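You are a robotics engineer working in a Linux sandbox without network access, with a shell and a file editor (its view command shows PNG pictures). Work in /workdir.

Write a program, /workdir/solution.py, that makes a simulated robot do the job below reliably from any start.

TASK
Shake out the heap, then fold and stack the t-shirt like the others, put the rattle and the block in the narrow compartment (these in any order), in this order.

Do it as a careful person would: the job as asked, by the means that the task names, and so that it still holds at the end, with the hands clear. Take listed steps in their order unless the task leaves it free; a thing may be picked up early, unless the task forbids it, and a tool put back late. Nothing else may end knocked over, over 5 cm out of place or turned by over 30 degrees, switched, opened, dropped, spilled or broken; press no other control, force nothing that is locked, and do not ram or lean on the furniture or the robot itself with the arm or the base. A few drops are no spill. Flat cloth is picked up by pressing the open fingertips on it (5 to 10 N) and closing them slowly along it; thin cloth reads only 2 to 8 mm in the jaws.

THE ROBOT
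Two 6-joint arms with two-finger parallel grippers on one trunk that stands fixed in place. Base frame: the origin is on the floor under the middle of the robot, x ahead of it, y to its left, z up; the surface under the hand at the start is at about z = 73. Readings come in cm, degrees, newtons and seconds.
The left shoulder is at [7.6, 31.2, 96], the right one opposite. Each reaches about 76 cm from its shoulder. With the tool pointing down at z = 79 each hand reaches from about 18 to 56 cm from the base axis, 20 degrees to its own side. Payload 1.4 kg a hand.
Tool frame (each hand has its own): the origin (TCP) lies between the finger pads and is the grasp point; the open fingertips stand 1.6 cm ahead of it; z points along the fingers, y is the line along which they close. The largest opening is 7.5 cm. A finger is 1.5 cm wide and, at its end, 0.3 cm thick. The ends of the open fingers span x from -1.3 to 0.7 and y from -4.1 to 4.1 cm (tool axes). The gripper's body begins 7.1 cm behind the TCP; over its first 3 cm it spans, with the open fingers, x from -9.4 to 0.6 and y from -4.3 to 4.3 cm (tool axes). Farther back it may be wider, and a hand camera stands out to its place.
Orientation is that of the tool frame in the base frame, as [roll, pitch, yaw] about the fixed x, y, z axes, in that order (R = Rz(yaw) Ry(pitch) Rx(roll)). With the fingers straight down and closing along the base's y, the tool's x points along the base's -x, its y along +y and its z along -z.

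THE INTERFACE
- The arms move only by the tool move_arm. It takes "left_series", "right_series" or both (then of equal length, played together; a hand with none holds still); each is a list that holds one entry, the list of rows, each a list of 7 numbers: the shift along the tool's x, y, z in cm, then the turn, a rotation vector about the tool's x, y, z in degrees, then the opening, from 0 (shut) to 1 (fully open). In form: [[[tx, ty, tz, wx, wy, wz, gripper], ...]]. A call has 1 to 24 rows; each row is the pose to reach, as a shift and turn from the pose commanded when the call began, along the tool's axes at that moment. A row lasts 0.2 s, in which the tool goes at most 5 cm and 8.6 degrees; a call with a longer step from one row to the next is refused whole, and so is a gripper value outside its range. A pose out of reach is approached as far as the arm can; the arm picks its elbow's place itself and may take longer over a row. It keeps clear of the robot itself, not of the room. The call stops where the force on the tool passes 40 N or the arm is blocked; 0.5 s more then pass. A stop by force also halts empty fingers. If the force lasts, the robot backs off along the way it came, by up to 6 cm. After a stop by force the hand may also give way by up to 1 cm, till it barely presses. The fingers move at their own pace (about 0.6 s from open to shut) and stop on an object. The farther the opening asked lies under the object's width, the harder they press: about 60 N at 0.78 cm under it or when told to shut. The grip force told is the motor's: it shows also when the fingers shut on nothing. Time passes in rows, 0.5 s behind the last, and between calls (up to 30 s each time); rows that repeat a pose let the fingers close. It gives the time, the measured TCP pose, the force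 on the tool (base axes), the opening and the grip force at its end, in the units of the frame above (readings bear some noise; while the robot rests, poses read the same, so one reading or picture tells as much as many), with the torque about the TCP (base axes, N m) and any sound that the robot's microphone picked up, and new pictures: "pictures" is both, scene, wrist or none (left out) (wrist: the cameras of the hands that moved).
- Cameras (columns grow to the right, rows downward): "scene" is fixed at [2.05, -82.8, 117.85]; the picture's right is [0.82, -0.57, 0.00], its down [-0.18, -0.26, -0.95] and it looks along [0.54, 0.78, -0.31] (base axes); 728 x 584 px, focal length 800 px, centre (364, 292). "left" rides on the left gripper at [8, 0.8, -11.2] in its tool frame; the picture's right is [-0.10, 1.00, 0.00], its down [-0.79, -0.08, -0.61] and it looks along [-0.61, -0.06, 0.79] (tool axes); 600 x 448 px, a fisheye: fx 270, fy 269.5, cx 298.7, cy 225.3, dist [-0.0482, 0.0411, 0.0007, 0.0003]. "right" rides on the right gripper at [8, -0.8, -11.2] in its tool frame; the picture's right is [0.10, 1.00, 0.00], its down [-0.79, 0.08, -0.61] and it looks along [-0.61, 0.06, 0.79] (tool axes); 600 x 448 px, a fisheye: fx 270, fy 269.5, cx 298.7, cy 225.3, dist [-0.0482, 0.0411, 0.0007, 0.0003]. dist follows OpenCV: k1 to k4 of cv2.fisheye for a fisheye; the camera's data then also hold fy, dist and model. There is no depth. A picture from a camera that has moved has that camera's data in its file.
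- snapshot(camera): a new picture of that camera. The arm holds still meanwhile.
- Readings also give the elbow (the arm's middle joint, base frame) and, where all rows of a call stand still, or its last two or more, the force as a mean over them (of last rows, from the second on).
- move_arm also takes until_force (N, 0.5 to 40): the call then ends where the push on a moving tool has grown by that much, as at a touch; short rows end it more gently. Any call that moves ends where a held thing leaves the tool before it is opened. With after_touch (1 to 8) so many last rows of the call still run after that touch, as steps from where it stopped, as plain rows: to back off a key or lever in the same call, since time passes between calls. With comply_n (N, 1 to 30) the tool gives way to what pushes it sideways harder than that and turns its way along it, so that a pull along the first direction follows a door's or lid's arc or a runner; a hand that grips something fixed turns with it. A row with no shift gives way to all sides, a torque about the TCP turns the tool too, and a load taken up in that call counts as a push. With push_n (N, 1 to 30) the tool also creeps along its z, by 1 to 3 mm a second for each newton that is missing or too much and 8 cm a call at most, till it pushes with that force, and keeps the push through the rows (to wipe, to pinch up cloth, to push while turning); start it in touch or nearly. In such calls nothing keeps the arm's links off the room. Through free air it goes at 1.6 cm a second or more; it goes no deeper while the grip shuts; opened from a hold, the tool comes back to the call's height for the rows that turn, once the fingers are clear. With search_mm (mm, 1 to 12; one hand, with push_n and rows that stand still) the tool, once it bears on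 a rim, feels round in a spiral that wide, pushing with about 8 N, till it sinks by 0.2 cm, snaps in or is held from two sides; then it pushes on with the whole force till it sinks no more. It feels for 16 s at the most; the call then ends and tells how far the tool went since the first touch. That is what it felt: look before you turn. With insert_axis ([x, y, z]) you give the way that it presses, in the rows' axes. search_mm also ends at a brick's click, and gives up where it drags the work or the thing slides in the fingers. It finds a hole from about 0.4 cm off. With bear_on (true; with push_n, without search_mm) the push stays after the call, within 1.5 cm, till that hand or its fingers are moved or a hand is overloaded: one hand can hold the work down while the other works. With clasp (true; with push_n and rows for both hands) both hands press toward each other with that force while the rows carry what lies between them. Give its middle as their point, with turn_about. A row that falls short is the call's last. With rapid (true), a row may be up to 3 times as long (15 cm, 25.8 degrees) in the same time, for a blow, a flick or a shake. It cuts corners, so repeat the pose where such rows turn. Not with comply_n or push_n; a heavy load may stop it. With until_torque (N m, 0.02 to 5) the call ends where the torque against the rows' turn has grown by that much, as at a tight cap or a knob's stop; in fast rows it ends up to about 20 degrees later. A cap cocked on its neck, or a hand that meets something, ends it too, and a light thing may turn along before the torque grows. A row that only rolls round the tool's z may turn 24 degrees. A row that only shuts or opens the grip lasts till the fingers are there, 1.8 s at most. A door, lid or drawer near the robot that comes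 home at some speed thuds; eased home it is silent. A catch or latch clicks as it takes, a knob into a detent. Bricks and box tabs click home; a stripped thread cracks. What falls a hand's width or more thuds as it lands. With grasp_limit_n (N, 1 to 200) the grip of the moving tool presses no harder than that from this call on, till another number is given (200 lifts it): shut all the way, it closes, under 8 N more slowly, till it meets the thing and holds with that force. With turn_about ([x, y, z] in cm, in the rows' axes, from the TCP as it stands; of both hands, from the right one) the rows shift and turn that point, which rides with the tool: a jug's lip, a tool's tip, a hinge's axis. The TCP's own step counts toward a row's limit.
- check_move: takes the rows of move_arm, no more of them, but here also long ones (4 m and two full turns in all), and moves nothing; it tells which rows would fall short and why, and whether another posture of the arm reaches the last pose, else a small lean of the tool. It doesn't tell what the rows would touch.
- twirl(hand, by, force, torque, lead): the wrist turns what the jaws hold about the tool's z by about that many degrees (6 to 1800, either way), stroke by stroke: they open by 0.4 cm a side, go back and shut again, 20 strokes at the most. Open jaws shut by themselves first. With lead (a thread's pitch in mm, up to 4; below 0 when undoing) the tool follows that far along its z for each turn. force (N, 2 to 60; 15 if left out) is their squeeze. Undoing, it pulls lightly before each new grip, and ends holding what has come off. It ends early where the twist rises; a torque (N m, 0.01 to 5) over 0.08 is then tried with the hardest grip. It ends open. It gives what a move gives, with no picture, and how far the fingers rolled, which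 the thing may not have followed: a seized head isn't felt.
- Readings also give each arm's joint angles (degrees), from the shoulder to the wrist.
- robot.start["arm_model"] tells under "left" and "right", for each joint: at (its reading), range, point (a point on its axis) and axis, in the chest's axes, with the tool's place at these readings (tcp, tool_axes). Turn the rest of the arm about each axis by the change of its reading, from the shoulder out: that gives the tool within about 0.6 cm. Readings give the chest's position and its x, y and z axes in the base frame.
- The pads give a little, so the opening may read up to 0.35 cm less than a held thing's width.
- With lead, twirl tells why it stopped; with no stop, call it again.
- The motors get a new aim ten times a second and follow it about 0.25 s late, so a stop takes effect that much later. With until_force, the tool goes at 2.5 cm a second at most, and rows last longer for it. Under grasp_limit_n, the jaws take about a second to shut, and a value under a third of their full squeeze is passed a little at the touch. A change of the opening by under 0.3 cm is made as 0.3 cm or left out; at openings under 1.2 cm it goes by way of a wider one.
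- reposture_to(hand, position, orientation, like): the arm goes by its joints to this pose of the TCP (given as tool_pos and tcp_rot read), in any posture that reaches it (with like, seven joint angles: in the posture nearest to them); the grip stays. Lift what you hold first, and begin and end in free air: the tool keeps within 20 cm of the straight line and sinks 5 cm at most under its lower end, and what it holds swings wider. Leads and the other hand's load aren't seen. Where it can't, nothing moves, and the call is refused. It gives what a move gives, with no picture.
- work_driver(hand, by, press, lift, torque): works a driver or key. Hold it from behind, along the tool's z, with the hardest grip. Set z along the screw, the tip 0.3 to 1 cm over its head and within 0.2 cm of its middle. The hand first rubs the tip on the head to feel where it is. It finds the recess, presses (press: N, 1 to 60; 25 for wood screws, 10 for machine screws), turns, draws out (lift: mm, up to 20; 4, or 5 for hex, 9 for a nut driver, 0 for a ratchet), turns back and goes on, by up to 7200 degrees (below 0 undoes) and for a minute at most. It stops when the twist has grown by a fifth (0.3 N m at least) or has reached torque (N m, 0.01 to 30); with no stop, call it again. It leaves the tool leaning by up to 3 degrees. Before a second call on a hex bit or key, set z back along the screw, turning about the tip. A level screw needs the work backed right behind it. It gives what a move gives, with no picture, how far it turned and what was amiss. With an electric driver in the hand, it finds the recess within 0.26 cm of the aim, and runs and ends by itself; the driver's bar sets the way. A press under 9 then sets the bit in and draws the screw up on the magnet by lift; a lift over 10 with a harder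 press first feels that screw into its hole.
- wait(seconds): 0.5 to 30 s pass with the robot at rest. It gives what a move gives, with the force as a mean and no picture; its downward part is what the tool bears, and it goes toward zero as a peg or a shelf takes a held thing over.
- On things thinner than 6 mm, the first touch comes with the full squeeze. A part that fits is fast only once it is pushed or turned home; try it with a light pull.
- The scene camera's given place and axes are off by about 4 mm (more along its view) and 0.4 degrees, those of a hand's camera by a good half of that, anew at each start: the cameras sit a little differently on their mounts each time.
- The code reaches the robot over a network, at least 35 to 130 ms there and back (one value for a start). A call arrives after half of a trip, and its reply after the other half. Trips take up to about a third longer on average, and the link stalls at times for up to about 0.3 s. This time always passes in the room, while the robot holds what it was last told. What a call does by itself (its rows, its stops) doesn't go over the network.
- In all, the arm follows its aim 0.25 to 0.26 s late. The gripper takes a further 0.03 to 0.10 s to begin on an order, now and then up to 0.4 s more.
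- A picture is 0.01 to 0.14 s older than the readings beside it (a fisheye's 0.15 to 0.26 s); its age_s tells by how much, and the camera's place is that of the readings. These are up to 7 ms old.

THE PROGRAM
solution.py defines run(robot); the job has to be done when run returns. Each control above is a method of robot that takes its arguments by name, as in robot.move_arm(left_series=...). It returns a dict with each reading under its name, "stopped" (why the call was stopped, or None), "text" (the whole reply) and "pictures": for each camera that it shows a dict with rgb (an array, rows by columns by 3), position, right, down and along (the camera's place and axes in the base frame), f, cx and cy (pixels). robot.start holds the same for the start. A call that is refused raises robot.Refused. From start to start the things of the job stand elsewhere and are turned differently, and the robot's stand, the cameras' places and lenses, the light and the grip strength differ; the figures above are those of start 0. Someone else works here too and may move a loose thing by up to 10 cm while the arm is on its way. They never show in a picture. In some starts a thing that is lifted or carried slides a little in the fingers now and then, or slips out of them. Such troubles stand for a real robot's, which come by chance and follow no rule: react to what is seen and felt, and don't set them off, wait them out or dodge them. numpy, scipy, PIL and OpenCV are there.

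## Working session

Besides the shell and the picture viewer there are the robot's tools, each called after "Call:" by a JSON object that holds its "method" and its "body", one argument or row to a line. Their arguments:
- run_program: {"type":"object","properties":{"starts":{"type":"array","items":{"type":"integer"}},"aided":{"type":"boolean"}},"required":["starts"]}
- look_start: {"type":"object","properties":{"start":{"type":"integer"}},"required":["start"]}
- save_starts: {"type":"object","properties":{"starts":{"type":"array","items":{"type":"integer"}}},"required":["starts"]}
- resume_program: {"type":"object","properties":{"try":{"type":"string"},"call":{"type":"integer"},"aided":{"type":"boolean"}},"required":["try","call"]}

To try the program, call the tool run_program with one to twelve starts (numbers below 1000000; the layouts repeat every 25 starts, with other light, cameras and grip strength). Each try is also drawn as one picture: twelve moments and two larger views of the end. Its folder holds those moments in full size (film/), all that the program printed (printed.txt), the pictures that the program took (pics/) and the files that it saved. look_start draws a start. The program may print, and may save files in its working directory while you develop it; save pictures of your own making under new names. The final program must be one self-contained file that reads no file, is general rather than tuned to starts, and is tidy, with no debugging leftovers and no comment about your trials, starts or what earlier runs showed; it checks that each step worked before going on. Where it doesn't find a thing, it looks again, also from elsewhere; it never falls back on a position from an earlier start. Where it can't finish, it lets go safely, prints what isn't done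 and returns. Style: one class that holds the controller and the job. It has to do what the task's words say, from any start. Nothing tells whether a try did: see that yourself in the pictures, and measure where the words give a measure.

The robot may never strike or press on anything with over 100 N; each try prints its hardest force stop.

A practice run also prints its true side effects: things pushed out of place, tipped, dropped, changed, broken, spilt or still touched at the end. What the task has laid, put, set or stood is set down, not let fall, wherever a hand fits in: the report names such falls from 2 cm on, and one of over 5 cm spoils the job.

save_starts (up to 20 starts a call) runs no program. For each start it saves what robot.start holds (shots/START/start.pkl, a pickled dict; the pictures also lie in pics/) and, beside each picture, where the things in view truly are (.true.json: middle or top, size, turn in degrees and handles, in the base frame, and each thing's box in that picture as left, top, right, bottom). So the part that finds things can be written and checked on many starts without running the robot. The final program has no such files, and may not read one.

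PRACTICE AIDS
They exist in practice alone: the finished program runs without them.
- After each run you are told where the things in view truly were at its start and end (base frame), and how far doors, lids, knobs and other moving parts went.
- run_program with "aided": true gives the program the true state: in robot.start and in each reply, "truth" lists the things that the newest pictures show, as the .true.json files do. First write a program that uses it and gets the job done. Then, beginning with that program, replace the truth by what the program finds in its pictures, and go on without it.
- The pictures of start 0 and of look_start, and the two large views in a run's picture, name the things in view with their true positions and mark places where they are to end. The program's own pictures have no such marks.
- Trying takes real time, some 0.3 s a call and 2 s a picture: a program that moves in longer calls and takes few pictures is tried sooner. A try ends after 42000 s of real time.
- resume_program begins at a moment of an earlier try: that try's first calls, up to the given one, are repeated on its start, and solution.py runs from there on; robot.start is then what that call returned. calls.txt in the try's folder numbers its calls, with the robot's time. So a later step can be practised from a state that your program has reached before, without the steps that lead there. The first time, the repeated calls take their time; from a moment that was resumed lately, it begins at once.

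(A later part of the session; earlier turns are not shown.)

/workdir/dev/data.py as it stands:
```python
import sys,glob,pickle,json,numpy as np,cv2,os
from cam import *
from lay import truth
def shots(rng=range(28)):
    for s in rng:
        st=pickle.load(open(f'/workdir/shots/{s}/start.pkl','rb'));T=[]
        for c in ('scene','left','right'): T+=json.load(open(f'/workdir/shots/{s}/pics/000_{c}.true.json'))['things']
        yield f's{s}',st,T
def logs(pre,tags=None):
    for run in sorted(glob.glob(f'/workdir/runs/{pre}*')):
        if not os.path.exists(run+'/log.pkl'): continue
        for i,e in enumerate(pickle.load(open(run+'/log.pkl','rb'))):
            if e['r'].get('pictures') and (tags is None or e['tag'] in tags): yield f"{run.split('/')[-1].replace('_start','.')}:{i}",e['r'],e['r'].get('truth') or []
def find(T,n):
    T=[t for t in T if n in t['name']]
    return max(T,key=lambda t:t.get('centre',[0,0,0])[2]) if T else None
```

```bash
cd /workdir/dev; ls -la . s; cat s/p1.py
```

```text
.:
total 624
drwxr-xr-x 3 agent agent   4096 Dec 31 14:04 .
drwxr-xr-x 7 agent agent   4096 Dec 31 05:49 ..
-rw-r--r-- 1 agent agent  16229 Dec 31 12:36 base.py
-rw-r--r-- 1 agent agent  11193 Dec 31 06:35 base_old.py
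-rw-r--r-- 1 agent agent 403109 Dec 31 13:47 cal.pkl
-rw-r--r-- 1 agent agent   2973 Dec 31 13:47 cal2.py
-rw-r--r-- 1 agent agent   2942 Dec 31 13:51 cal3.py
-rw-r--r-- 1 agent agent    984 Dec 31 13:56 cal4.py
-rw-r--r-- 1 agent agent   2565 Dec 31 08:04 calib.py
-rw-r--r-- 1 agent agent   1392 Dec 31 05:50 cam.py
-rw-r--r-- 1 agent agent    852 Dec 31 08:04 data.py
-rw-r--r-- 1 agent agent   1983 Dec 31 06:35 dry.py
-rw-r--r-- 1 agent agent   1099 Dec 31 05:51 e1.py
-rw-r--r-- 1 agent agent   4302 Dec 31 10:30 e10.py
-rw-r--r-- 1 agent agent   7544 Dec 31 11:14 e11.py
-rw-r--r-- 1 agent agent   3610 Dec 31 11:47 e12.py
-rw-r--r-- 1 agent agent   5422 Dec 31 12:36 e13.py
-rw-r--r-- 1 agent agent   2201 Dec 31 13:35 e14.py
-rw-r--r-- 1 agent agent   1512 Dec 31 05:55 e2.py
-rw-r--r-- 1 agent agent   2362 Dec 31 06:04 e3.py
-rw-r--r-- 1 agent agent   2562 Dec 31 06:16 e4.py
-rw-r--r-- 1 agent agent   5756 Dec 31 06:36 e5.py
-rw-r--r-- 1 agent agent   6312 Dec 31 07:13 e6.py
-rw-r--r-- 1 agent agent   5804 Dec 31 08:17 e7.py
-rw-r--r-- 1 agent agent   8982 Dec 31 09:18 e8.py
-rw-r--r-- 1 agent agent   9775 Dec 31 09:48 e9.py
-rw-r--r-- 1 agent agent    711 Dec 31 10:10 heap.py
-rw-r--r-- 1 agent agent   1308 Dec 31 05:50 k1.py
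-rw-r--r-- 1 agent agent   1301 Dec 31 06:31 lay.py
-rw-r--r-- 1 agent agent   6802 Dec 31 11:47 lib.py
-rw-r--r-- 1 agent agent    782 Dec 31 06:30 multi.py
-rw-r--r-- 1 agent agent    833 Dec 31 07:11 pick.py
drwxr-xr-x 2 agent agent   4096 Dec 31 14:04 s
-rw-r--r-- 1 agent agent    631 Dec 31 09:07 seg.py
-rw-r--r-- 1 agent agent   1361 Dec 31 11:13 seq.py
-rw-r--r-- 1 agent agent    798 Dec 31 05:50 show.py
-rw-r--r-- 1 agent agent    640 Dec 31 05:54 t1.py
-rw-r--r-- 1 agent agent    745 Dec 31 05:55 t2.py
-rw-r--r-- 1 agent agent   2457 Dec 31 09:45 tab.py
-rw-r--r-- 1 agent agent   1489 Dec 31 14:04 tcal.py
-rw-r--r-- 1 agent agent   1453 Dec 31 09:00 tops.py
-rw-r--r-- 1 agent agent   3596 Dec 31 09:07 vis.py

s:
total 40
drwxr-xr-x 2 agent agent  4096 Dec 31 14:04 .
drwxr-xr-x 3 agent agent  4096 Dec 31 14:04 ..
-rw-r--r-- 1 agent agent 19442 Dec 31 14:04 p1.py
-rw-r--r-- 1 agent agent 10865 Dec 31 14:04 p2.py
"""Shake out, fold and stack a baby t-shirt, then put a rattle and a block in the tray.

Lengths are in cm and angles in degrees, in the base frame. A hand's pose is the
point between its fingertips together with the rotation matrix of its tool frame.
"""
from types import SimpleNamespace

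import cv2
import numpy as np
from scipy.optimize import least_squares
from scipy.spatial.transform import Rotation

HANDS = ("left", "right")
SIDE = {"left": 1, "right": -1}
OTHER = {"left": "right", "right": "left"}
UP = np.array([0, 0, 1.0])
DOWN = np.diag([-1.0, 1.0, -1.0])

# The robot. Points on a hand are given in tool axes, from its fingertips.
ROOT = {hand: np.array([6.0, 30.0 * SIDE[hand], 96.0]) for hand in HANDS}
JOINT_LOW = np.array([-145.0, -85, 5, -85, -84, -115])
JOINT_HIGH = np.array([145.0, 115, 170, 85, 84, 115])
TCP = np.array([0.3, 0, -1.6])
WRIST = np.array([-4.1, 0, -18.23])
HAND_BALLS = np.array([[-8.1, 2.5, -8.9], [-8.1, -2.5, -8.9], [-4.1, 3.2, -10.6], [-4.1, -3.2, -10.6],
                       [-4.1, 0, -14.1], [-4.1, 0, -18.6], [8.8, 0, -13.4]])
BALL_RADII = np.array([1.3, 1.3, 2.2, 2.2, 3.2, 3.5, 1.5, 3.7, 4.5, 5, 5, 5])
BEAM = (np.array([4.0, 0, 83]), np.eye(3), np.array([12.0, 44, 3]))
JAWS = 7.5

# The things. Flat sizes are (depth away from the robot, width).
TABLE_Z, RIM_Z, PILE_Z = 73.0, 75.6, 77.4
TABLE_SIZE = np.array([52.0, 120.0])
TRAY_SIZE = np.array([34.5, 25.0])
PILE_SIZE = np.array([19.9, 18.0])
PILE_IN_TRAY, COMPARTMENT_IN_TRAY = -4.9, 12.9
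MIDDLE_Z = {"rattle": 74.6, "block": 74.9, "heap": 75.0, "pile": PILE_Z}
TOYS = ("rattle", "block")

# The plan view on which pictures are measured.
CELLS_PER_CM = 4
GRID = np.stack(np.meshgrid(np.arange(-40, 120, 1 / CELLS_PER_CM), np.arange(-120, 100, 1 / CELLS_PER_CM),
                            [0], indexing="ij"), -1)[:, :, 0].astype(np.float32)


def unit(v):
    return v / (np.linalg.norm(v, axis=-1, keepdims=True) + 1e-12)


def length(v):
    """Horizontal length."""
    return np.hypot(v[..., 0], v[..., 1])


def azimuth(v):
    return np.degrees(np.arctan2(v[..., 1], v[..., 0]))


def toward(angle):
    """Horizontal unit vector with this azimuth."""
    angle = np.radians(angle)
    return np.stack([np.cos(angle), np.sin(angle), 0 * angle], -1)


def left_of(v):
    return np.cross(UP, v)


def at(point, z):
    """The same point at another height."""
    return point * np.array([1, 1, 0]) + z * UP


def wrap(angle, period=360):
    return (angle + period / 2) % period - period / 2


def turn(axes, *angles):
    """Rotation matrices for turns about fixed axes, one after the other."""
    return Rotation.from_euler(axes, np.stack(np.broadcast_arrays(*angles), -1), degrees=True).as_matrix()


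def about(vector):
    return Rotation.from_rotvec(vector, degrees=True).as_matrix()


def rotation_vector(matrix):
    return Rotation.from_matrix(matrix).as_rotvec(degrees=True)


def tool(yaw, lean, spin=0):
    """Fingers down, spun about themselves, then leaning toward the azimuth yaw."""
    return turn("zyz", spin, -np.asarray(lean), yaw) @ DOWN


def combinations(*choices):
    return [axis.ravel() for axis in np.meshgrid(*choices, indexing="ij")]


def corners(middle, along, size):
    """Corners of a flat rectangle, in order round it."""
    return np.array([middle + (along * i * size[0] + left_of(along) * j * size[1]) / 2
                     for i, j in ((1, 1), (1, -1), (-1, -1), (-1, 1))])


def outside(points, middle, along, size):
    """How far points lie outside a flat rectangle; negative inside it."""
    x = np.abs(((points - middle) * along).sum(-1)) - size[0] / 2
    y = np.abs(((points - middle) * left_of(along)).sum(-1)) - size[1] / 2
    return np.hypot(np.maximum(x, 0), np.maximum(y, 0)) + np.minimum(np.maximum(x, y), 0)


def farthest(points, direction, band=0.5):
    """The middle of a shape's outermost end in a direction."""
    direction = unit(direction)
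    reach = points @ direction
    middle = points[reach > reach.max() - band].mean(0)
    return middle + direction * (reach.max() - middle @ direction)


def forward(q):
    """Pose of an ideal arm's hand, from the arm's root."""
    q2, q3, q4 = np.radians(np.cumsum(q[1:4]) - [0, 90, 180])
    out = 2 + 26.4 * np.sin(q2) + 24.5 * np.cos(q3) + 6 * np.sin(q3) - 7.4 * np.sin(q4)
    up = 26.4 * np.cos(q2) - 24.5 * np.sin(q3) + 6 * np.cos(q3) - 7.4 * np.cos(q4)
    rot = turn("yz", np.degrees(q4), q[0]) @ turn("zx", q[5], q[4]) @ DOWN
    return toward(q[0]) * out + UP * up - rot @ WRIST, rot


def inverse(tips, rots):
    """Joint angles of an ideal arm for a stack of poses, and whether the arm is long enough."""
    wrist = tips + rots @ WRIST
    yaw = np.arctan2(wrist[:, 1], wrist[:, 0])
    c, s, m = np.cos(yaw)[:, None], np.sin(yaw)[:, None], rots @ DOWN
    out, side, up = c * m[:, 0] + s * m[:, 1], c * m[:, 1] - s * m[:, 0], m[:, 2]
    pitch = np.arctan2(out[:, 2], up[:, 2])
    roll, spin = np.arcsin(np.clip(-side[:, 2], -1, 1)), np.arctan2(side[:, 0], side[:, 1])
    r, z = length(wrist) - 2 + 7.4 * np.sin(pitch), wrist[:, 2] + 7.4 * np.cos(pitch)
    upper, lower = 26.4, np.hypot(24.5, 6)
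    stretch = (r * r + z * z - upper ** 2 - lower ** 2) / (2 * upper * lower)
    bend = np.arccos(np.clip(stretch, -1, 1))
    q2 = np.arctan2(r, z) - np.arctan2(lower * np.sin(bend), upper + lower * np.cos(bend))
    q3 = bend + np.arctan2(6, 24.5)
    q = np.degrees(np.stack([yaw, q2, q3, wrap(pitch - q2 - q3 + np.pi, 2 * np.pi), roll, spin], 1))
    return q, (np.abs(stretch) < 0.975) & (length(wrist) > 11)


def sag(q):
    """How far the joints give under the arm's weight, which their readings don't show."""
    q = np.radians(q.T)
    return np.array([0 * q[0], 0.7 * np.sin(q[1]), 0 * q[2], np.sin(q[1] + q[2] + q[3]),
                     -0.6 * np.sin(q[4]), 0 * q[5]]).T


def arm_balls(tips, rots, q):
    """Middles of the balls that cover a hand and its forearm, from the arm's root."""
    out, q2 = toward(q[:, 0]), np.radians(q[:, 1:2])
    pitch = np.radians(q[:, 1:4].sum(1, keepdims=True) - 180)
    wrist = tips + rots @ WRIST
    joint = wrist + 7.4 * (np.sin(pitch) * out + np.cos(pitch) * UP)
    motor = wrist + 5.3 * (np.cos(pitch) * out - np.sin(pitch) * UP)
    elbow = (2 + 26.4 * np.sin(q2)) * out + 26.4 * np.cos(q2) * UP
    hand = np.atleast_2d(tips)[:, None] + HAND_BALLS @ rots.transpose(0, 2, 1)
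    arm = np.stack([motor, joint, (2 * joint + elbow) / 3, (joint + 2 * elbow) / 3, elbow], 1)
    return np.concatenate([hand, arm], 1)


def arms_gap(balls, others):
    """The least gap between two arms' balls."""
    squares = ((balls ** 2).sum(-1)[..., None] + (others ** 2).sum(-1)[..., None, :]
               - 2 * balls @ np.swapaxes(others, -1, -2))
    return (np.sqrt(np.abs(squares)) - BALL_RADII[:, None] - BALL_RADII).min((-2, -1))


def lens(picture, angle):
    """Distance from a picture's centre, in focal lengths, at which a ray at this angle (rad) lands."""
    if "dist" not in picture:
        return np.tan(np.minimum(angle, 1.4))
    return angle * np.polyval([*picture["dist"][::-1], 1], angle * angle)


def to_pixels(picture, rays):
    off = length(rays) + 1e-9
    scale = picture["f"] * lens(picture, np.arctan2(off, rays[..., 2])) / off
    return (rays[..., :2] * scale[..., None] + [picture["cx"], picture["cy"]]).astype(np.float32)


def to_rays(picture, pixels):
    off = (pixels - np.array([picture["cx"], picture["cy"]])) / picture["f"]
    angles = np.linspace(0, 1.4, 200)
    angle = np.interp(length(off), lens(picture, angles), angles)[..., None]
    return np.concatenate([unit(off) * np.sin(angle), np.cos(angle)], -1)


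def commonest(values, low, high):
    counts, edges = np.histogram(values, 60, (low, high))
    return edges[np.convolve(counts, np.hanning(9), "same").argmax():][:2].mean()


def morph(mask, operation, radius):
    disc = cv2.getStructuringElement(cv2.MORPH_ELLIPSE, (2 * radius + 1,) * 2)
    return cv2.morphologyEx(mask.astype(np.uint8), operation, disc) > 0


def outlines(mask):
    """The outlines of a mask's patches, the largest first."""
    found = cv2.findContours(mask.astype(np.uint8), cv2.RETR_EXTERNAL, cv2.CHAIN_APPROX_NONE)[0]
    return [outline[:, 0] for outline in sorted(found, key=cv2.contourArea, reverse=True)]


def filled(shape, patches):
    return cv2.drawContours(np.zeros(shape, np.uint8), patches, -1, 1, -1) > 0


def centroid(outline):
    """Middle and area of a flat outline."""
    moments = cv2.moments(outline[:, :2].astype(np.float32))
    area = moments["m00"] + 1e-9
    return np.array([moments["m10"] / area, moments["m01"] / area, outline[0, 2]]), area


def fit_rectangle(evidence, size, angles):
    """Middle and direction of the rectangle that takes in the most evidence of a plan view."""
    around = np.median(GRID[evidence > 0], 0)
    steps = np.arange(-0.8, 0.8, 1 / CELLS_PER_CM / max(size)) * max(size)
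    box = tuple(int(side * CELLS_PER_CM) | 1 for side in size[::-1])
    fits = []
    for angle in angles:
        along, across = toward(angle), toward(angle + 90)
        first = (around + steps[0] * (along + across) - GRID[0, 0]) * CELLS_PER_CM
        turned = cv2.warpAffine(evidence.astype(np.float32), np.c_[across, along, first][1::-1],
                                (len(steps),) * 2, flags=cv2.INTER_LINEAR | cv2.WARP_INVERSE_MAP)
        score = cv2.GaussianBlur(cv2.blur(turned, box, borderType=cv2.BORDER_CONSTANT), (0, 0), 2)
        i, j = np.unravel_index(score.argmax(), score.shape)
        fits.append((score[i, j], around + steps[i] * along + steps[j] * across, along))
    return max(fits, key=lambda fit: fit[0])[1:]


class GiftPacker:
    """The controller and the job. A step that finds it has failed raises RuntimeError."""

    def __init__(self, robot):
        self.robot = robot
        self.reading = robot.start
        self.aim = {hand: self.read_pose(hand) for hand in HANDS}
        self.opening = {hand: min(1.0, self.width(hand) / JAWS) for hand in HANDS}
        self.joint_error = {hand: np.zeros(6) for hand in HANDS}
        self.root = dict(ROOT)
        self.scene_error = np.zeros(6)
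        self.mount = {hand: self.camera_mount(hand, robot.start["pictures"][hand]) for hand in HANDS}
        self.table = None
        self.tray = None
        self.toys = {}
        self.deviations = turn("zxy", *combinations(range(-90, 91, 15), range(-45, 46, 15), range(-98, 43, 7)))

    # ---- The arms ----

    def read_pose(self, hand):
        rot = turn("xyz", *self.reading[hand + "_tcp_rot"])
        return self.reading[hand + "_tool_pos"] - rot @ TCP, rot

    def width(self, hand):
        return self.reading[hand + "_grip_width"]

    def joints(self, hand, measured=False):
        tip, rot = self.read_pose(hand) if measured else self.aim[hand]
        return inverse(tip - ROOT[hand], rot[None])[0][0]

    def pose(self, hand, q=None):
        """Where a hand truly is at these joint readings (by default, the commanded ones)."""
        q = self.joints(hand) if q is None else q
        tip, rot = forward(q + self.joint_error[hand] + sag(q))
        return tip + self.root[hand], rot

    def room(self, hand, tips, rots):
        """For a stack of true poses: joint readings, the arm's balls, and their clearance."""
        true_q, reached = inverse(tips - self.root[hand], rots)
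        q = true_q - self.joint_error[hand] - sag(true_q)
        balls = self.root[hand] + arm_balls(tips - self.root[hand], rots, true_q)
        gap = balls[..., 2] - TABLE_Z - 0.5
        boxes = [(*BEAM, 2.0)]
        if self.table is not None:
            gap = np.minimum(gap, self.from_wall(balls) - 1.0)
        if self.tray is not None:
            boxes.append((at(self.tray[0], TABLE_Z), turn("z", azimuth(self.tray[1])), [*TRAY_SIZE / 2, 4.5], 0.7))
        for middle, axes, half, margin in boxes:
            beyond = np.maximum(np.abs((balls - middle) @ axes) - half, 0)
            gap = np.minimum(gap, np.linalg.norm(beyond, axis=2) - margin)
        reached &= np.all((q >= JOINT_LOW) & (q <= JOINT_HIGH), 1)
        return q, balls, np.where(reached, (gap - BALL_RADII).min(1), -99.0)

    def from_wall(self, points):
        return (self.table[0] - points) @ self.table[1] + TABLE_SIZE[0] / 2

    def balls(self, hand):
        tip, rot = self.pose(hand)
        return self.room(hand, tip, rot[None])[1][0]

    def postures(self, hand, poses, others):
        """Joint readings and balls along poses, whose rotations may bend to stay in reach and clear."""
        last, total, trail = self.joints(hand)[None], np.zeros(1), []
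        for (tip, rot), other in zip(poses, others):
            heading = turn("z", azimuth(tip - ROOT[hand]))
            rots = heading @ self.deviations @ (heading.T @ rot)
            q, balls, gap = self.room(hand, tip, rots)
            if gap.max() < -1.5:
                raise RuntimeError(f"the {hand} arm has no room at {np.round(tip)}")
            off = 3 - np.einsum("nij,ij->n", rots, rot)
            cost = off + 100 * np.minimum(gap, 0) ** 2 + np.minimum(arms_gap(balls, other) - 4, 0) ** 2 * 5
            if len(trail) == len(poses) - 1:
                cost += 20 * off + 20 * (off > 1e-6)
            best = np.argsort(cost)[:200]
            moves = total + 4 * (np.radians(q[best, None] - last) ** 2).sum(2)
            trail.append((q[best], balls[best], moves.argmin(1)))
            last, total = q[best], moves.min(1) + cost[best]
        choice, chosen = total.argmin(), []
        for q, balls, before in reversed(trail):
            chosen.insert(0, (q[choice], balls[choice]))
            choice = before[choice]
        return [np.array(column) for column in zip(*chosen)]

    def send(self, rows, **options):
        """Command each hand's list of poses, as they are read. Returns whether all were reached."""
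        count = len(next(iter(rows.values())))
        for first in range(0, count, 24):
            series = {}
            for hand, poses in rows.items():
                tip0, rot0 = self.aim[hand]
                series[hand + "_series"] = [[
                    np.r_[rot0.T @ (tip + rot @ TCP - tip0) - TCP, rotation_vector(rot0.T @ rot),
                          self.opening[hand]].tolist() for tip, rot in poses[first:first + 24]]]
            self.reading = self.robot.move_arm(**series, **options)
            cut = self.reading["stopped"] or any("out of reach" in key for key in self.reading)
            for hand, poses in rows.items():
                self.aim[hand] = self.read_pose(hand) if cut else poses[first:first + 24][-1]
            if self.reading["stopped"]:
                raise RuntimeError(f"a move was stopped: {self.reading['stopped']}")
            if cut:
                return False
        return True

    def drive(self, courses, step, swivel=8.0):
        """Go through joint readings, by at most step cm and swivel degrees a row."""
        courses = {hand: np.vstack([self.joints(hand), q]) for hand, q in courses.items()}
        marks = np.arange(len(next(iter(courses.values()))))

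        def poses(hand, times):
            between = np.array([np.interp(times, marks, joint) for joint in courses[hand].T]).T
            return [(ROOT[hand] + tip, rot) for tip, rot in map(forward, between)]

        times, need = np.linspace(0, marks[-1], 6 * marks[-1] + 1), 1e-6
        for hand in courses:
            tips, rots = map(np.array, zip(*poses(hand, times)))
            swivels = rotation_vector(rots[1:] @ rots[:-1].transpose(0, 2, 1))
            need = np.maximum(need, np.linalg.norm([np.diff(tips, axis=0) / step, swivels / swivel], axis=2).max(0))
        rows = np.r_[0, np.cumsum(need)]
        times = np.interp(np.linspace(0, rows[-1], int(np.ceil(rows[-1])) + 1)[1:], rows, times)
        if not self.send({hand: poses(hand, times) for hand in courses}):
            if swivel < 3:
                raise RuntimeError("an arm could not follow its way")
            nearest = sum(np.abs(q - self.joints(hand)).sum(1) for hand, q in courses.items()).argmin()
            self.drive({hand: q[min(nearest + 1, marks[-1]):] for hand, q in courses.items()}, step * 0.6, swivel * 0.6)

    def trace(self, stations, step=4.5):
        """Move in straight lines through stations, each a dict of the hands' true poses."""
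        last = {hand: self.pose(hand) for hand in stations[0]}
        dense = {hand: [] for hand in last}
        for station in stations:
            changes = {hand: (tip - last[hand][0], rotation_vector(rot @ last[hand][1].T))
                       for hand, (tip, rot) in station.items()}
            count = 1 + int(max(np.linalg.norm([shift / 7, swivel / 25], axis=1).max()
                                for shift, swivel in changes.values()))
            for hand, (shift, swivel) in changes.items():
                dense[hand] += [(self.within_reach(hand, last[hand][0] + shift * t), about(swivel * t) @ last[hand][1])
                                for t in np.arange(1, count + 1) / count]
            last = station
        order = sorted(dense, key=lambda hand: -max(length(tip - ROOT[hand]) for tip, _ in dense[hand]))
        others = [self.balls(OTHER[order[0]]) + 999 * UP * (len(order) - 1)] * len(dense[order[0]])
        courses = {}
        for hand in order + order[:len(order) - 1]:
            courses[hand], others = self.postures(hand, dense[hand], others)
        self.drive(courses, step)

    def within_reach(self, hand, tip):
        out = at(tip - self.root[hand], 0)
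        return tip - unit(out) * max(0, length(out) - np.interp(tip[2], [74, 90, 105, 115], [72.5, 76, 76, 73.5]))

    def travel(self, goals):
        """Go to poses in free air, turning joint by joint and rising over what lies between."""
        ends = {hand: (self.joints(hand), self.postures(hand, [goal], [self.balls(hand) + 999 * UP])[0][0])
                for hand, goal in goals.items()}
        count = 1 + int(max(np.abs(b - a).max() for a, b in ends.values()) / 20)
        stations = [{} for _ in range(count)]
        for hand, (a, b) in ends.items():
            start, end = self.pose(hand, a)[0], self.pose(hand, b)[0]
            clear = min(91, min(start[2], end[2]) + length(end - start))
            for station, t in zip(stations, np.arange(1, count + 1) / count):
                tip, rot = self.pose(hand, a + (b - a) * t)
                station[hand] = at(tip, max(tip[2], clear * (t < 1))), rot
        self.trace(stations)

    def reach(self, goals):
        """Travel to goals, with a hand that has none out of the way."""
        idle = [hand for hand in HANDS
                if hand not in goals and np.linalg.norm(self.pose(hand)[0] - self.rest(hand)[0]) > 5]
        if goals or idle:
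            self.travel({**goals, **{hand: self.rest(hand) for hand in idle}})

    @staticmethod
    def rest(hand):
        return ROOT[hand] + 22 * toward(25 * SIDE[hand]) + 7 * UP, tool(25 * SIDE[hand], 20)

    def shift(self, hands, *offsets, step=4.0):
        """Move hands through offsets from where they are, as far as possible without turning them."""
        poses = {hand: self.pose(hand) for hand in hands}
        self.trace([{hand: (tip + offset, rot) for hand, (tip, rot) in poses.items()} for offset in offsets], step)

    def jaws(self, hands, opening):
        self.opening.update({hand: opening for hand in hands})
        self.send({hand: [self.aim[hand]] for hand in hands})
```

```bash
cd /workdir/dev; cat s/p2.py; cat tcal.py
```

```text
    # ---- Seeing ----

    def camera_mount(self, name, picture):
        """A camera's place and axes: on its hand, or in the room for the scene camera."""
        tip, rot = self.read_pose(name) if name in HANDS else (np.zeros(3), np.eye(3))
        return (picture["position"] - tip) @ rot, np.array([picture[key] for key in ("right", "down", "along")]) @ rot

    def camera(self, view):
        eye, axes = view.mount
        if view.name not in HANDS:
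            return eye + self.scene_error[:3], axes @ about(self.scene_error[3:])
        tip, rot = self.pose(view.name, view.joints)
        return tip + rot @ eye, axes @ rot.T

    def on_plane(self, view, pixels, z):
        eye, axes = self.camera(view)
        rays = to_rays(view.picture, pixels) @ axes
        return eye + rays * (z - eye[2]) / np.minimum(rays[..., 2:], -1e-3)

    def from_above(self, view, z, *masks):
        """Masks of a picture on the plan view, for things at height z."""
        eye, axes = self.camera(view)
        pixels = to_pixels(view.picture, (GRID + np.float32(z * UP - eye)) @ np.float32(axes.T))
        return [cv2.remap(mask.astype(np.float32), pixels, None, cv2.INTER_LINEAR) > 0.5 for mask in masks]

    def unhidden(self, view, pixels):
        """The part of a picture in which neither the hand nor the robot's beam is in the way."""
        free = np.ones(pixels.shape[:2], np.uint8)
        if view.name in HANDS:
            eye, axes = view.mount
            free[length(pixels - [view.picture["cx"], view.picture["cy"]]) > 290] = 0
            free[296:, 100:500] = 0
            for side in (1, -1):
                finger = np.array([[x, side * (self.width(view.name) / 2 + y), z]
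                                   for xs, ys, z in (((-1.2, 1.2), (-0.3, 0.7), 0.3), ((-9.3, 1.1), (-0.3, 3), -8.7))
                                   for x in xs for y in ys])
                cv2.fillConvexPoly(free, cv2.convexHull(np.int32(to_pixels(view.picture, (finger - eye) @ axes.T))), 0)
        for z in (80, 83, 86):
            if z < self.camera(view)[0][2]:
                free[outside(self.on_plane(view, pixels, z), BEAM[0], toward(0), 2 * BEAM[2]) < 1] = 0
        return free > 0

    def interpret(self, name, picture):
        """Sort a picture's pixels by their colour against that of the table, which is grey."""
        view = SimpleNamespace(name=name, picture=picture, mount=self.camera_mount(name, picture),
                               joints=self.joints(name, measured=True) if name in HANDS else None)
        pixels = np.dstack(np.indices(picture["rgb"].shape[:2])[::-1])
        ground = self.on_plane(view, pixels, TABLE_Z)
        view.seen = self.unhidden(view, pixels)
        zone = view.seen & (length(ground) < 85 if self.table is None else outside(ground, *self.table, TABLE_SIZE) < 0)
        zone = zone if zone.sum() > 500 else view.seen
        logs = np.log(cv2.GaussianBlur(picture["rgb"].astype(np.float32), (0, 0), 1.0) + 6)
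        light, red, blue = logs[..., 1], logs[..., 0] - logs[..., 1], logs[..., 2] - logs[..., 1]
        green = -0.62 * red - 0.38 * blue
        lit = zone & (light > np.percentile(light[zone], 95) - 0.9) & (logs.min(2) < np.log(250))
        grey = lit & (np.abs(green - commonest(green[lit & (red - blue < 0.3)], -0.12, 0.075)) < 0.02)
        grey = grey if grey.any() else zone
        view.brightness = np.exp(np.median(light[grey]))
        light, red, blue, green = (channel - np.median(channel[grey]) for channel in (light, red, blue, green))
        bright = view.seen & (light > -1.6)
        view.table = view.seen & (np.abs(red) < 0.06) & (np.abs(blue) < 0.06) & (np.abs(light + 0.15) < 0.5)
        view.cloth = bright & (green > 0.07) & (red < -0.02) & (blue < 0.1)
        view.blue = bright & (blue - red > 0.45) & (blue > 0.1)
        view.red = bright & (red > 0.3) & (red + blue > 0.05)
        view.wood = bright & (red > 0.08) & (blue < -0.17) & ~view.red
        view.pink = bright & (red > 0.11) & (red + blue > 0.03) & (light > -0.6)
        return view

    def look(self, name):
        """A fresh view from a camera, taken again while it is badly exposed."""
        for _ in range(3):
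            view = self.interpret(name, self.robot.snapshot(camera=name)["pictures"][name])
            if 45 < view.brightness < 215:
                break
            self.reading = self.robot.wait(seconds=0.5)
        return view

    def patches(self, view, mask, z, ground=None):
        """Outlines, at height z, of the patches that are wholly in view and lie on the given ground."""
        found = []
        for outline in outlines(mask)[:8]:
            patch = filled(mask.shape, [cv2.convexHull(outline)])
            ring = morph(patch, cv2.MORPH_DILATE, 7) & ~morph(patch, cv2.MORPH_DILATE, 3)
            inside = outline.min() > 1 and np.all(outline.max(0) < np.array(mask.shape[::-1]) - 2)
            whole = inside and len(outline) > 12 and view.seen[morph(patch, cv2.MORPH_DILATE, 2)].all()
            if whole and (ground is None or ground[ring].mean() > 0.35):
                found.append(self.on_plane(view, outline, z))
        return [outline for outline in found if self.table is None
                or outside(outline.mean(0), *self.table, TABLE_SIZE) < 2]

    def see_rattle(self, view, ground):
        """Middle and direction of the rattle, whose ends are two blue knobs."""
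        knobs = map(centroid, self.patches(view, morph(view.blue, cv2.MORPH_CLOSE, 1), MIDDLE_Z["rattle"], ground))
        knobs = [middle for middle, area in knobs if 4 < area < 60]
        pairs = [(a, b) for i, a in enumerate(knobs) for b in knobs[:i] if 5.5 < length(a - b) < 11.5]
        return next((((a + b) / 2, unit(a - b)) for a, b in pairs), None)

    def see_block(self, view, ground):
        """Middle and direction of the block: what its outline covers at both its foot and its top."""
        eye, z = self.camera(view)[0], MIDDLE_Z["block"]
        for outline in self.patches(view, morph(view.red, cv2.MORPH_CLOSE, 3), z, ground):
            foot, top = (cv2.convexHull(np.float32(outline + (eye - outline) * rise / (eye[2] - z))[:, :2].copy())
                         for rise in (-1.8, 1.8))
            area, square = cv2.intersectConvexConvex(foot, top)
            if 7 < area < 30:
                _, sides, angle = cv2.minAreaRect(square)
                if max(sides) < 1.7 * min(sides):
                    hull = cv2.convexHull(np.float32(outline[:, :2]), returnPoints=False)[:, 0]
                    return centroid(outline[hull])[0], toward(angle)
        return None

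    def see_toys(self, view, ground):
        found = {"rattle": self.see_rattle(view, ground), "block": self.see_block(view, ground)}
        return {name: toy for name, toy in found.items() if toy is not None}

    def landmarks(self, view):
        found = {name: toy[0] for name, toy in self.see_toys(view, view.table).items()}
        for name, mask in (("heap", view.cloth), ("pile", view.pink)):
            for middle, area in map(centroid, self.patches(view, morph(mask, cv2.MORPH_OPEN, 1), MIDDLE_Z[name])[:2]):
                if 180 < area < 520:
                    found[name] = middle
        return {name: middle for name, middle in found.items() if length(middle) < 110}

    def calibrate(self, views):
        """Find the joints' offsets that make all views agree on where the things lie."""
        sights = []
        for view in views:
            eye, axes = self.camera(view)
            sights.append({name: (middle, axes @ unit(middle - eye)) for name, middle in self.landmarks(view).items()})
        names = sorted({name for sight in sights for name in sight})
        guesses = [np.median([sight[name][0] for sight in sights if name in sight], 0) for name in names]
        usual = np.array([0.0, 45, 75, 60, 0, 0])
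        spread = np.r_[[0.5, 0.7, 0.9, 2.7, 1.2, 2.0, 0.35, 0.3, 0.25] * 2, [0.4] * 3, [0.3] * 3, [20] * 2 * len(names)]

        def misfit(scaled):
            x = scaled * spread
            for hand, errors in zip(HANDS, (x[:9], x[9:18])):
                self.joint_error[hand] = errors[:6]
                self.root[hand] = ROOT[hand] + errors[6:] + forward(usual)[0] - forward(usual + errors[:6] + sag(usual))[0]
            self.scene_error = x[18:24]
            places = {name: guess + np.r_[shift, 0] for name, guess, shift in zip(names, guesses, x[24:].reshape(-1, 2))}
            misses = [scaled]
            for view, sight in zip(views, sights):
                eye, axes = self.camera(view)
                for name, (_, ray) in sight.items():
                    miss = np.degrees(axes @ unit(places[name] - eye) - ray) / (0.25 if name in TOYS else 0.5)
                    misses.append(miss / (1 + miss @ miss / 9) ** 0.4)
            return np.concatenate(misses)

        misfit(least_squares(misfit, np.zeros(len(spread)), ftol=1e-4, max_nfev=40).x)

    def see_table(self, views):
        evidence = 0
        for view in views:
            things = view.cloth | view.blue | view.red | view.pink
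            table, other = self.from_above(view, TABLE_Z, view.table, view.seen & ~view.table & ~things)
            evidence = evidence + 1.0 * table - 1.0 * other
        if np.count_nonzero(evidence > 0) < 1000 * CELLS_PER_CM ** 2:
            raise RuntimeError("the table was not found")
        rough = azimuth(fit_rectangle(np.sign(evidence), TABLE_SIZE, range(-85, 90, 10))[1])
        self.table = fit_rectangle(np.sign(evidence), TABLE_SIZE, rough + np.arange(-7, 7.1, 0.5))

    def see_tray(self, views):
        """Middle of the tray and the direction of its narrow compartment, or None."""
        evidence = wood = pile = 0
        for view in views:
            body = morph(view.wood | view.pink | view.red, cv2.MORPH_OPEN, 1)
            foot, bare_foot = self.from_above(view, TABLE_Z, body, view.table)
            top, bare_top, wooden, soft = self.from_above(view, RIM_Z, body, view.table, view.wood, view.pink | view.cloth)
            evidence = evidence + 1.0 * (foot & top) - 1.0 * (bare_foot | bare_top)
            wood, pile = wood | wooden, pile | soft
        solid = morph((evidence > 0) & (outside(GRID, *self.table, TABLE_SIZE) < -0.5), cv2.MORPH_CLOSE, 3)
        body = filled(solid.shape, [cv2.convexHull(outline) for outline in outlines(solid)[:1]])
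        wood, pile = GRID[body & (wood > 0)], GRID[body & (pile > 0)]
        if min(len(wood), len(pile)) < 40 * CELLS_PER_CM ** 2:
            return None
        evidence = np.where(body & (evidence >= 0), 1.0, -1.0 * (evidence < 0) * ~morph(body, cv2.MORPH_ERODE, 8))
        rough = azimuth(wood.mean(0) - pile.mean(0))
        rough = azimuth(fit_rectangle(evidence, TRAY_SIZE, rough + np.arange(-60, 61, 5))[1])
        return fit_rectangle(evidence, TRAY_SIZE, rough + np.arange(-4, 4.1, 0.5))

import sys,time,pickle,glob,numpy as np
exec(open('s/p1.py').read()+open('s/p2.py').read())
from data import find
np.set_printoptions(precision=1,suppress=True,linewidth=200,legacy='1.25')
use=eval(sys.argv[1]);scene=int(sys.argv[2]);full=len(sys.argv)>3;E=[];ims=[]
for run in sorted(glob.glob('/workdir/runs/019*')):
    L=pickle.load(open(run+'/log.pkl','rb'));T=sum((e['r'].get('truth') or [] for e in L),[]);g=GiftPacker(SimpleNamespace(start=L[0]['r']));V=[];t=time.time()
    def get(i,c): g.reading=L[i]['r'];return g.interpret(c,L[i]['r']['pictures'][c])
    V=[get(i,h) for i in use for h in HANDS];S=[get(1,'scene')][:scene];t1=time.time()
    g.calibrate(V+S);t2=time.time();e=[]
    for i in range(10,16):
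        for h in HANDS:
            v=get(i,h);e+=[length(p[0]-find(T,n)['centre']) for n,p in g.see_toys(v,v.table).items() if length(p[0]-g.camera(v)[0])<1.5*(g.camera(v)[0][2]-73)]
    E+=e;out=[run[-7:],'n',[len(g.landmarks(v)) for v in V+S],g.joint_error['left'],g.joint_error['right'],np.array(e)]
    if full:
        t3=time.time();g.see_table(V);t4=time.time();tr=g.see_tray(V);c=find(T,'compartment');f=toward(c['yaw']+90)
        out=[out[0],'table',azimuth(g.table[1]).round(1),(g.table[0]@g.table[1]-26).round(1),(g.table[0]@left_of(g.table[1])).round(1),'tray err',tr and ((tr[0]-c['top']+12.9*f)[:2],wrap(azimuth(tr[1])-c['yaw']-90).round(1)),'t',np.diff([t,t1,t2,t3,t4,time.time()])]
    print(*out)
print(np.percentile(E,[50,90,100]).round(2).tolist())
```

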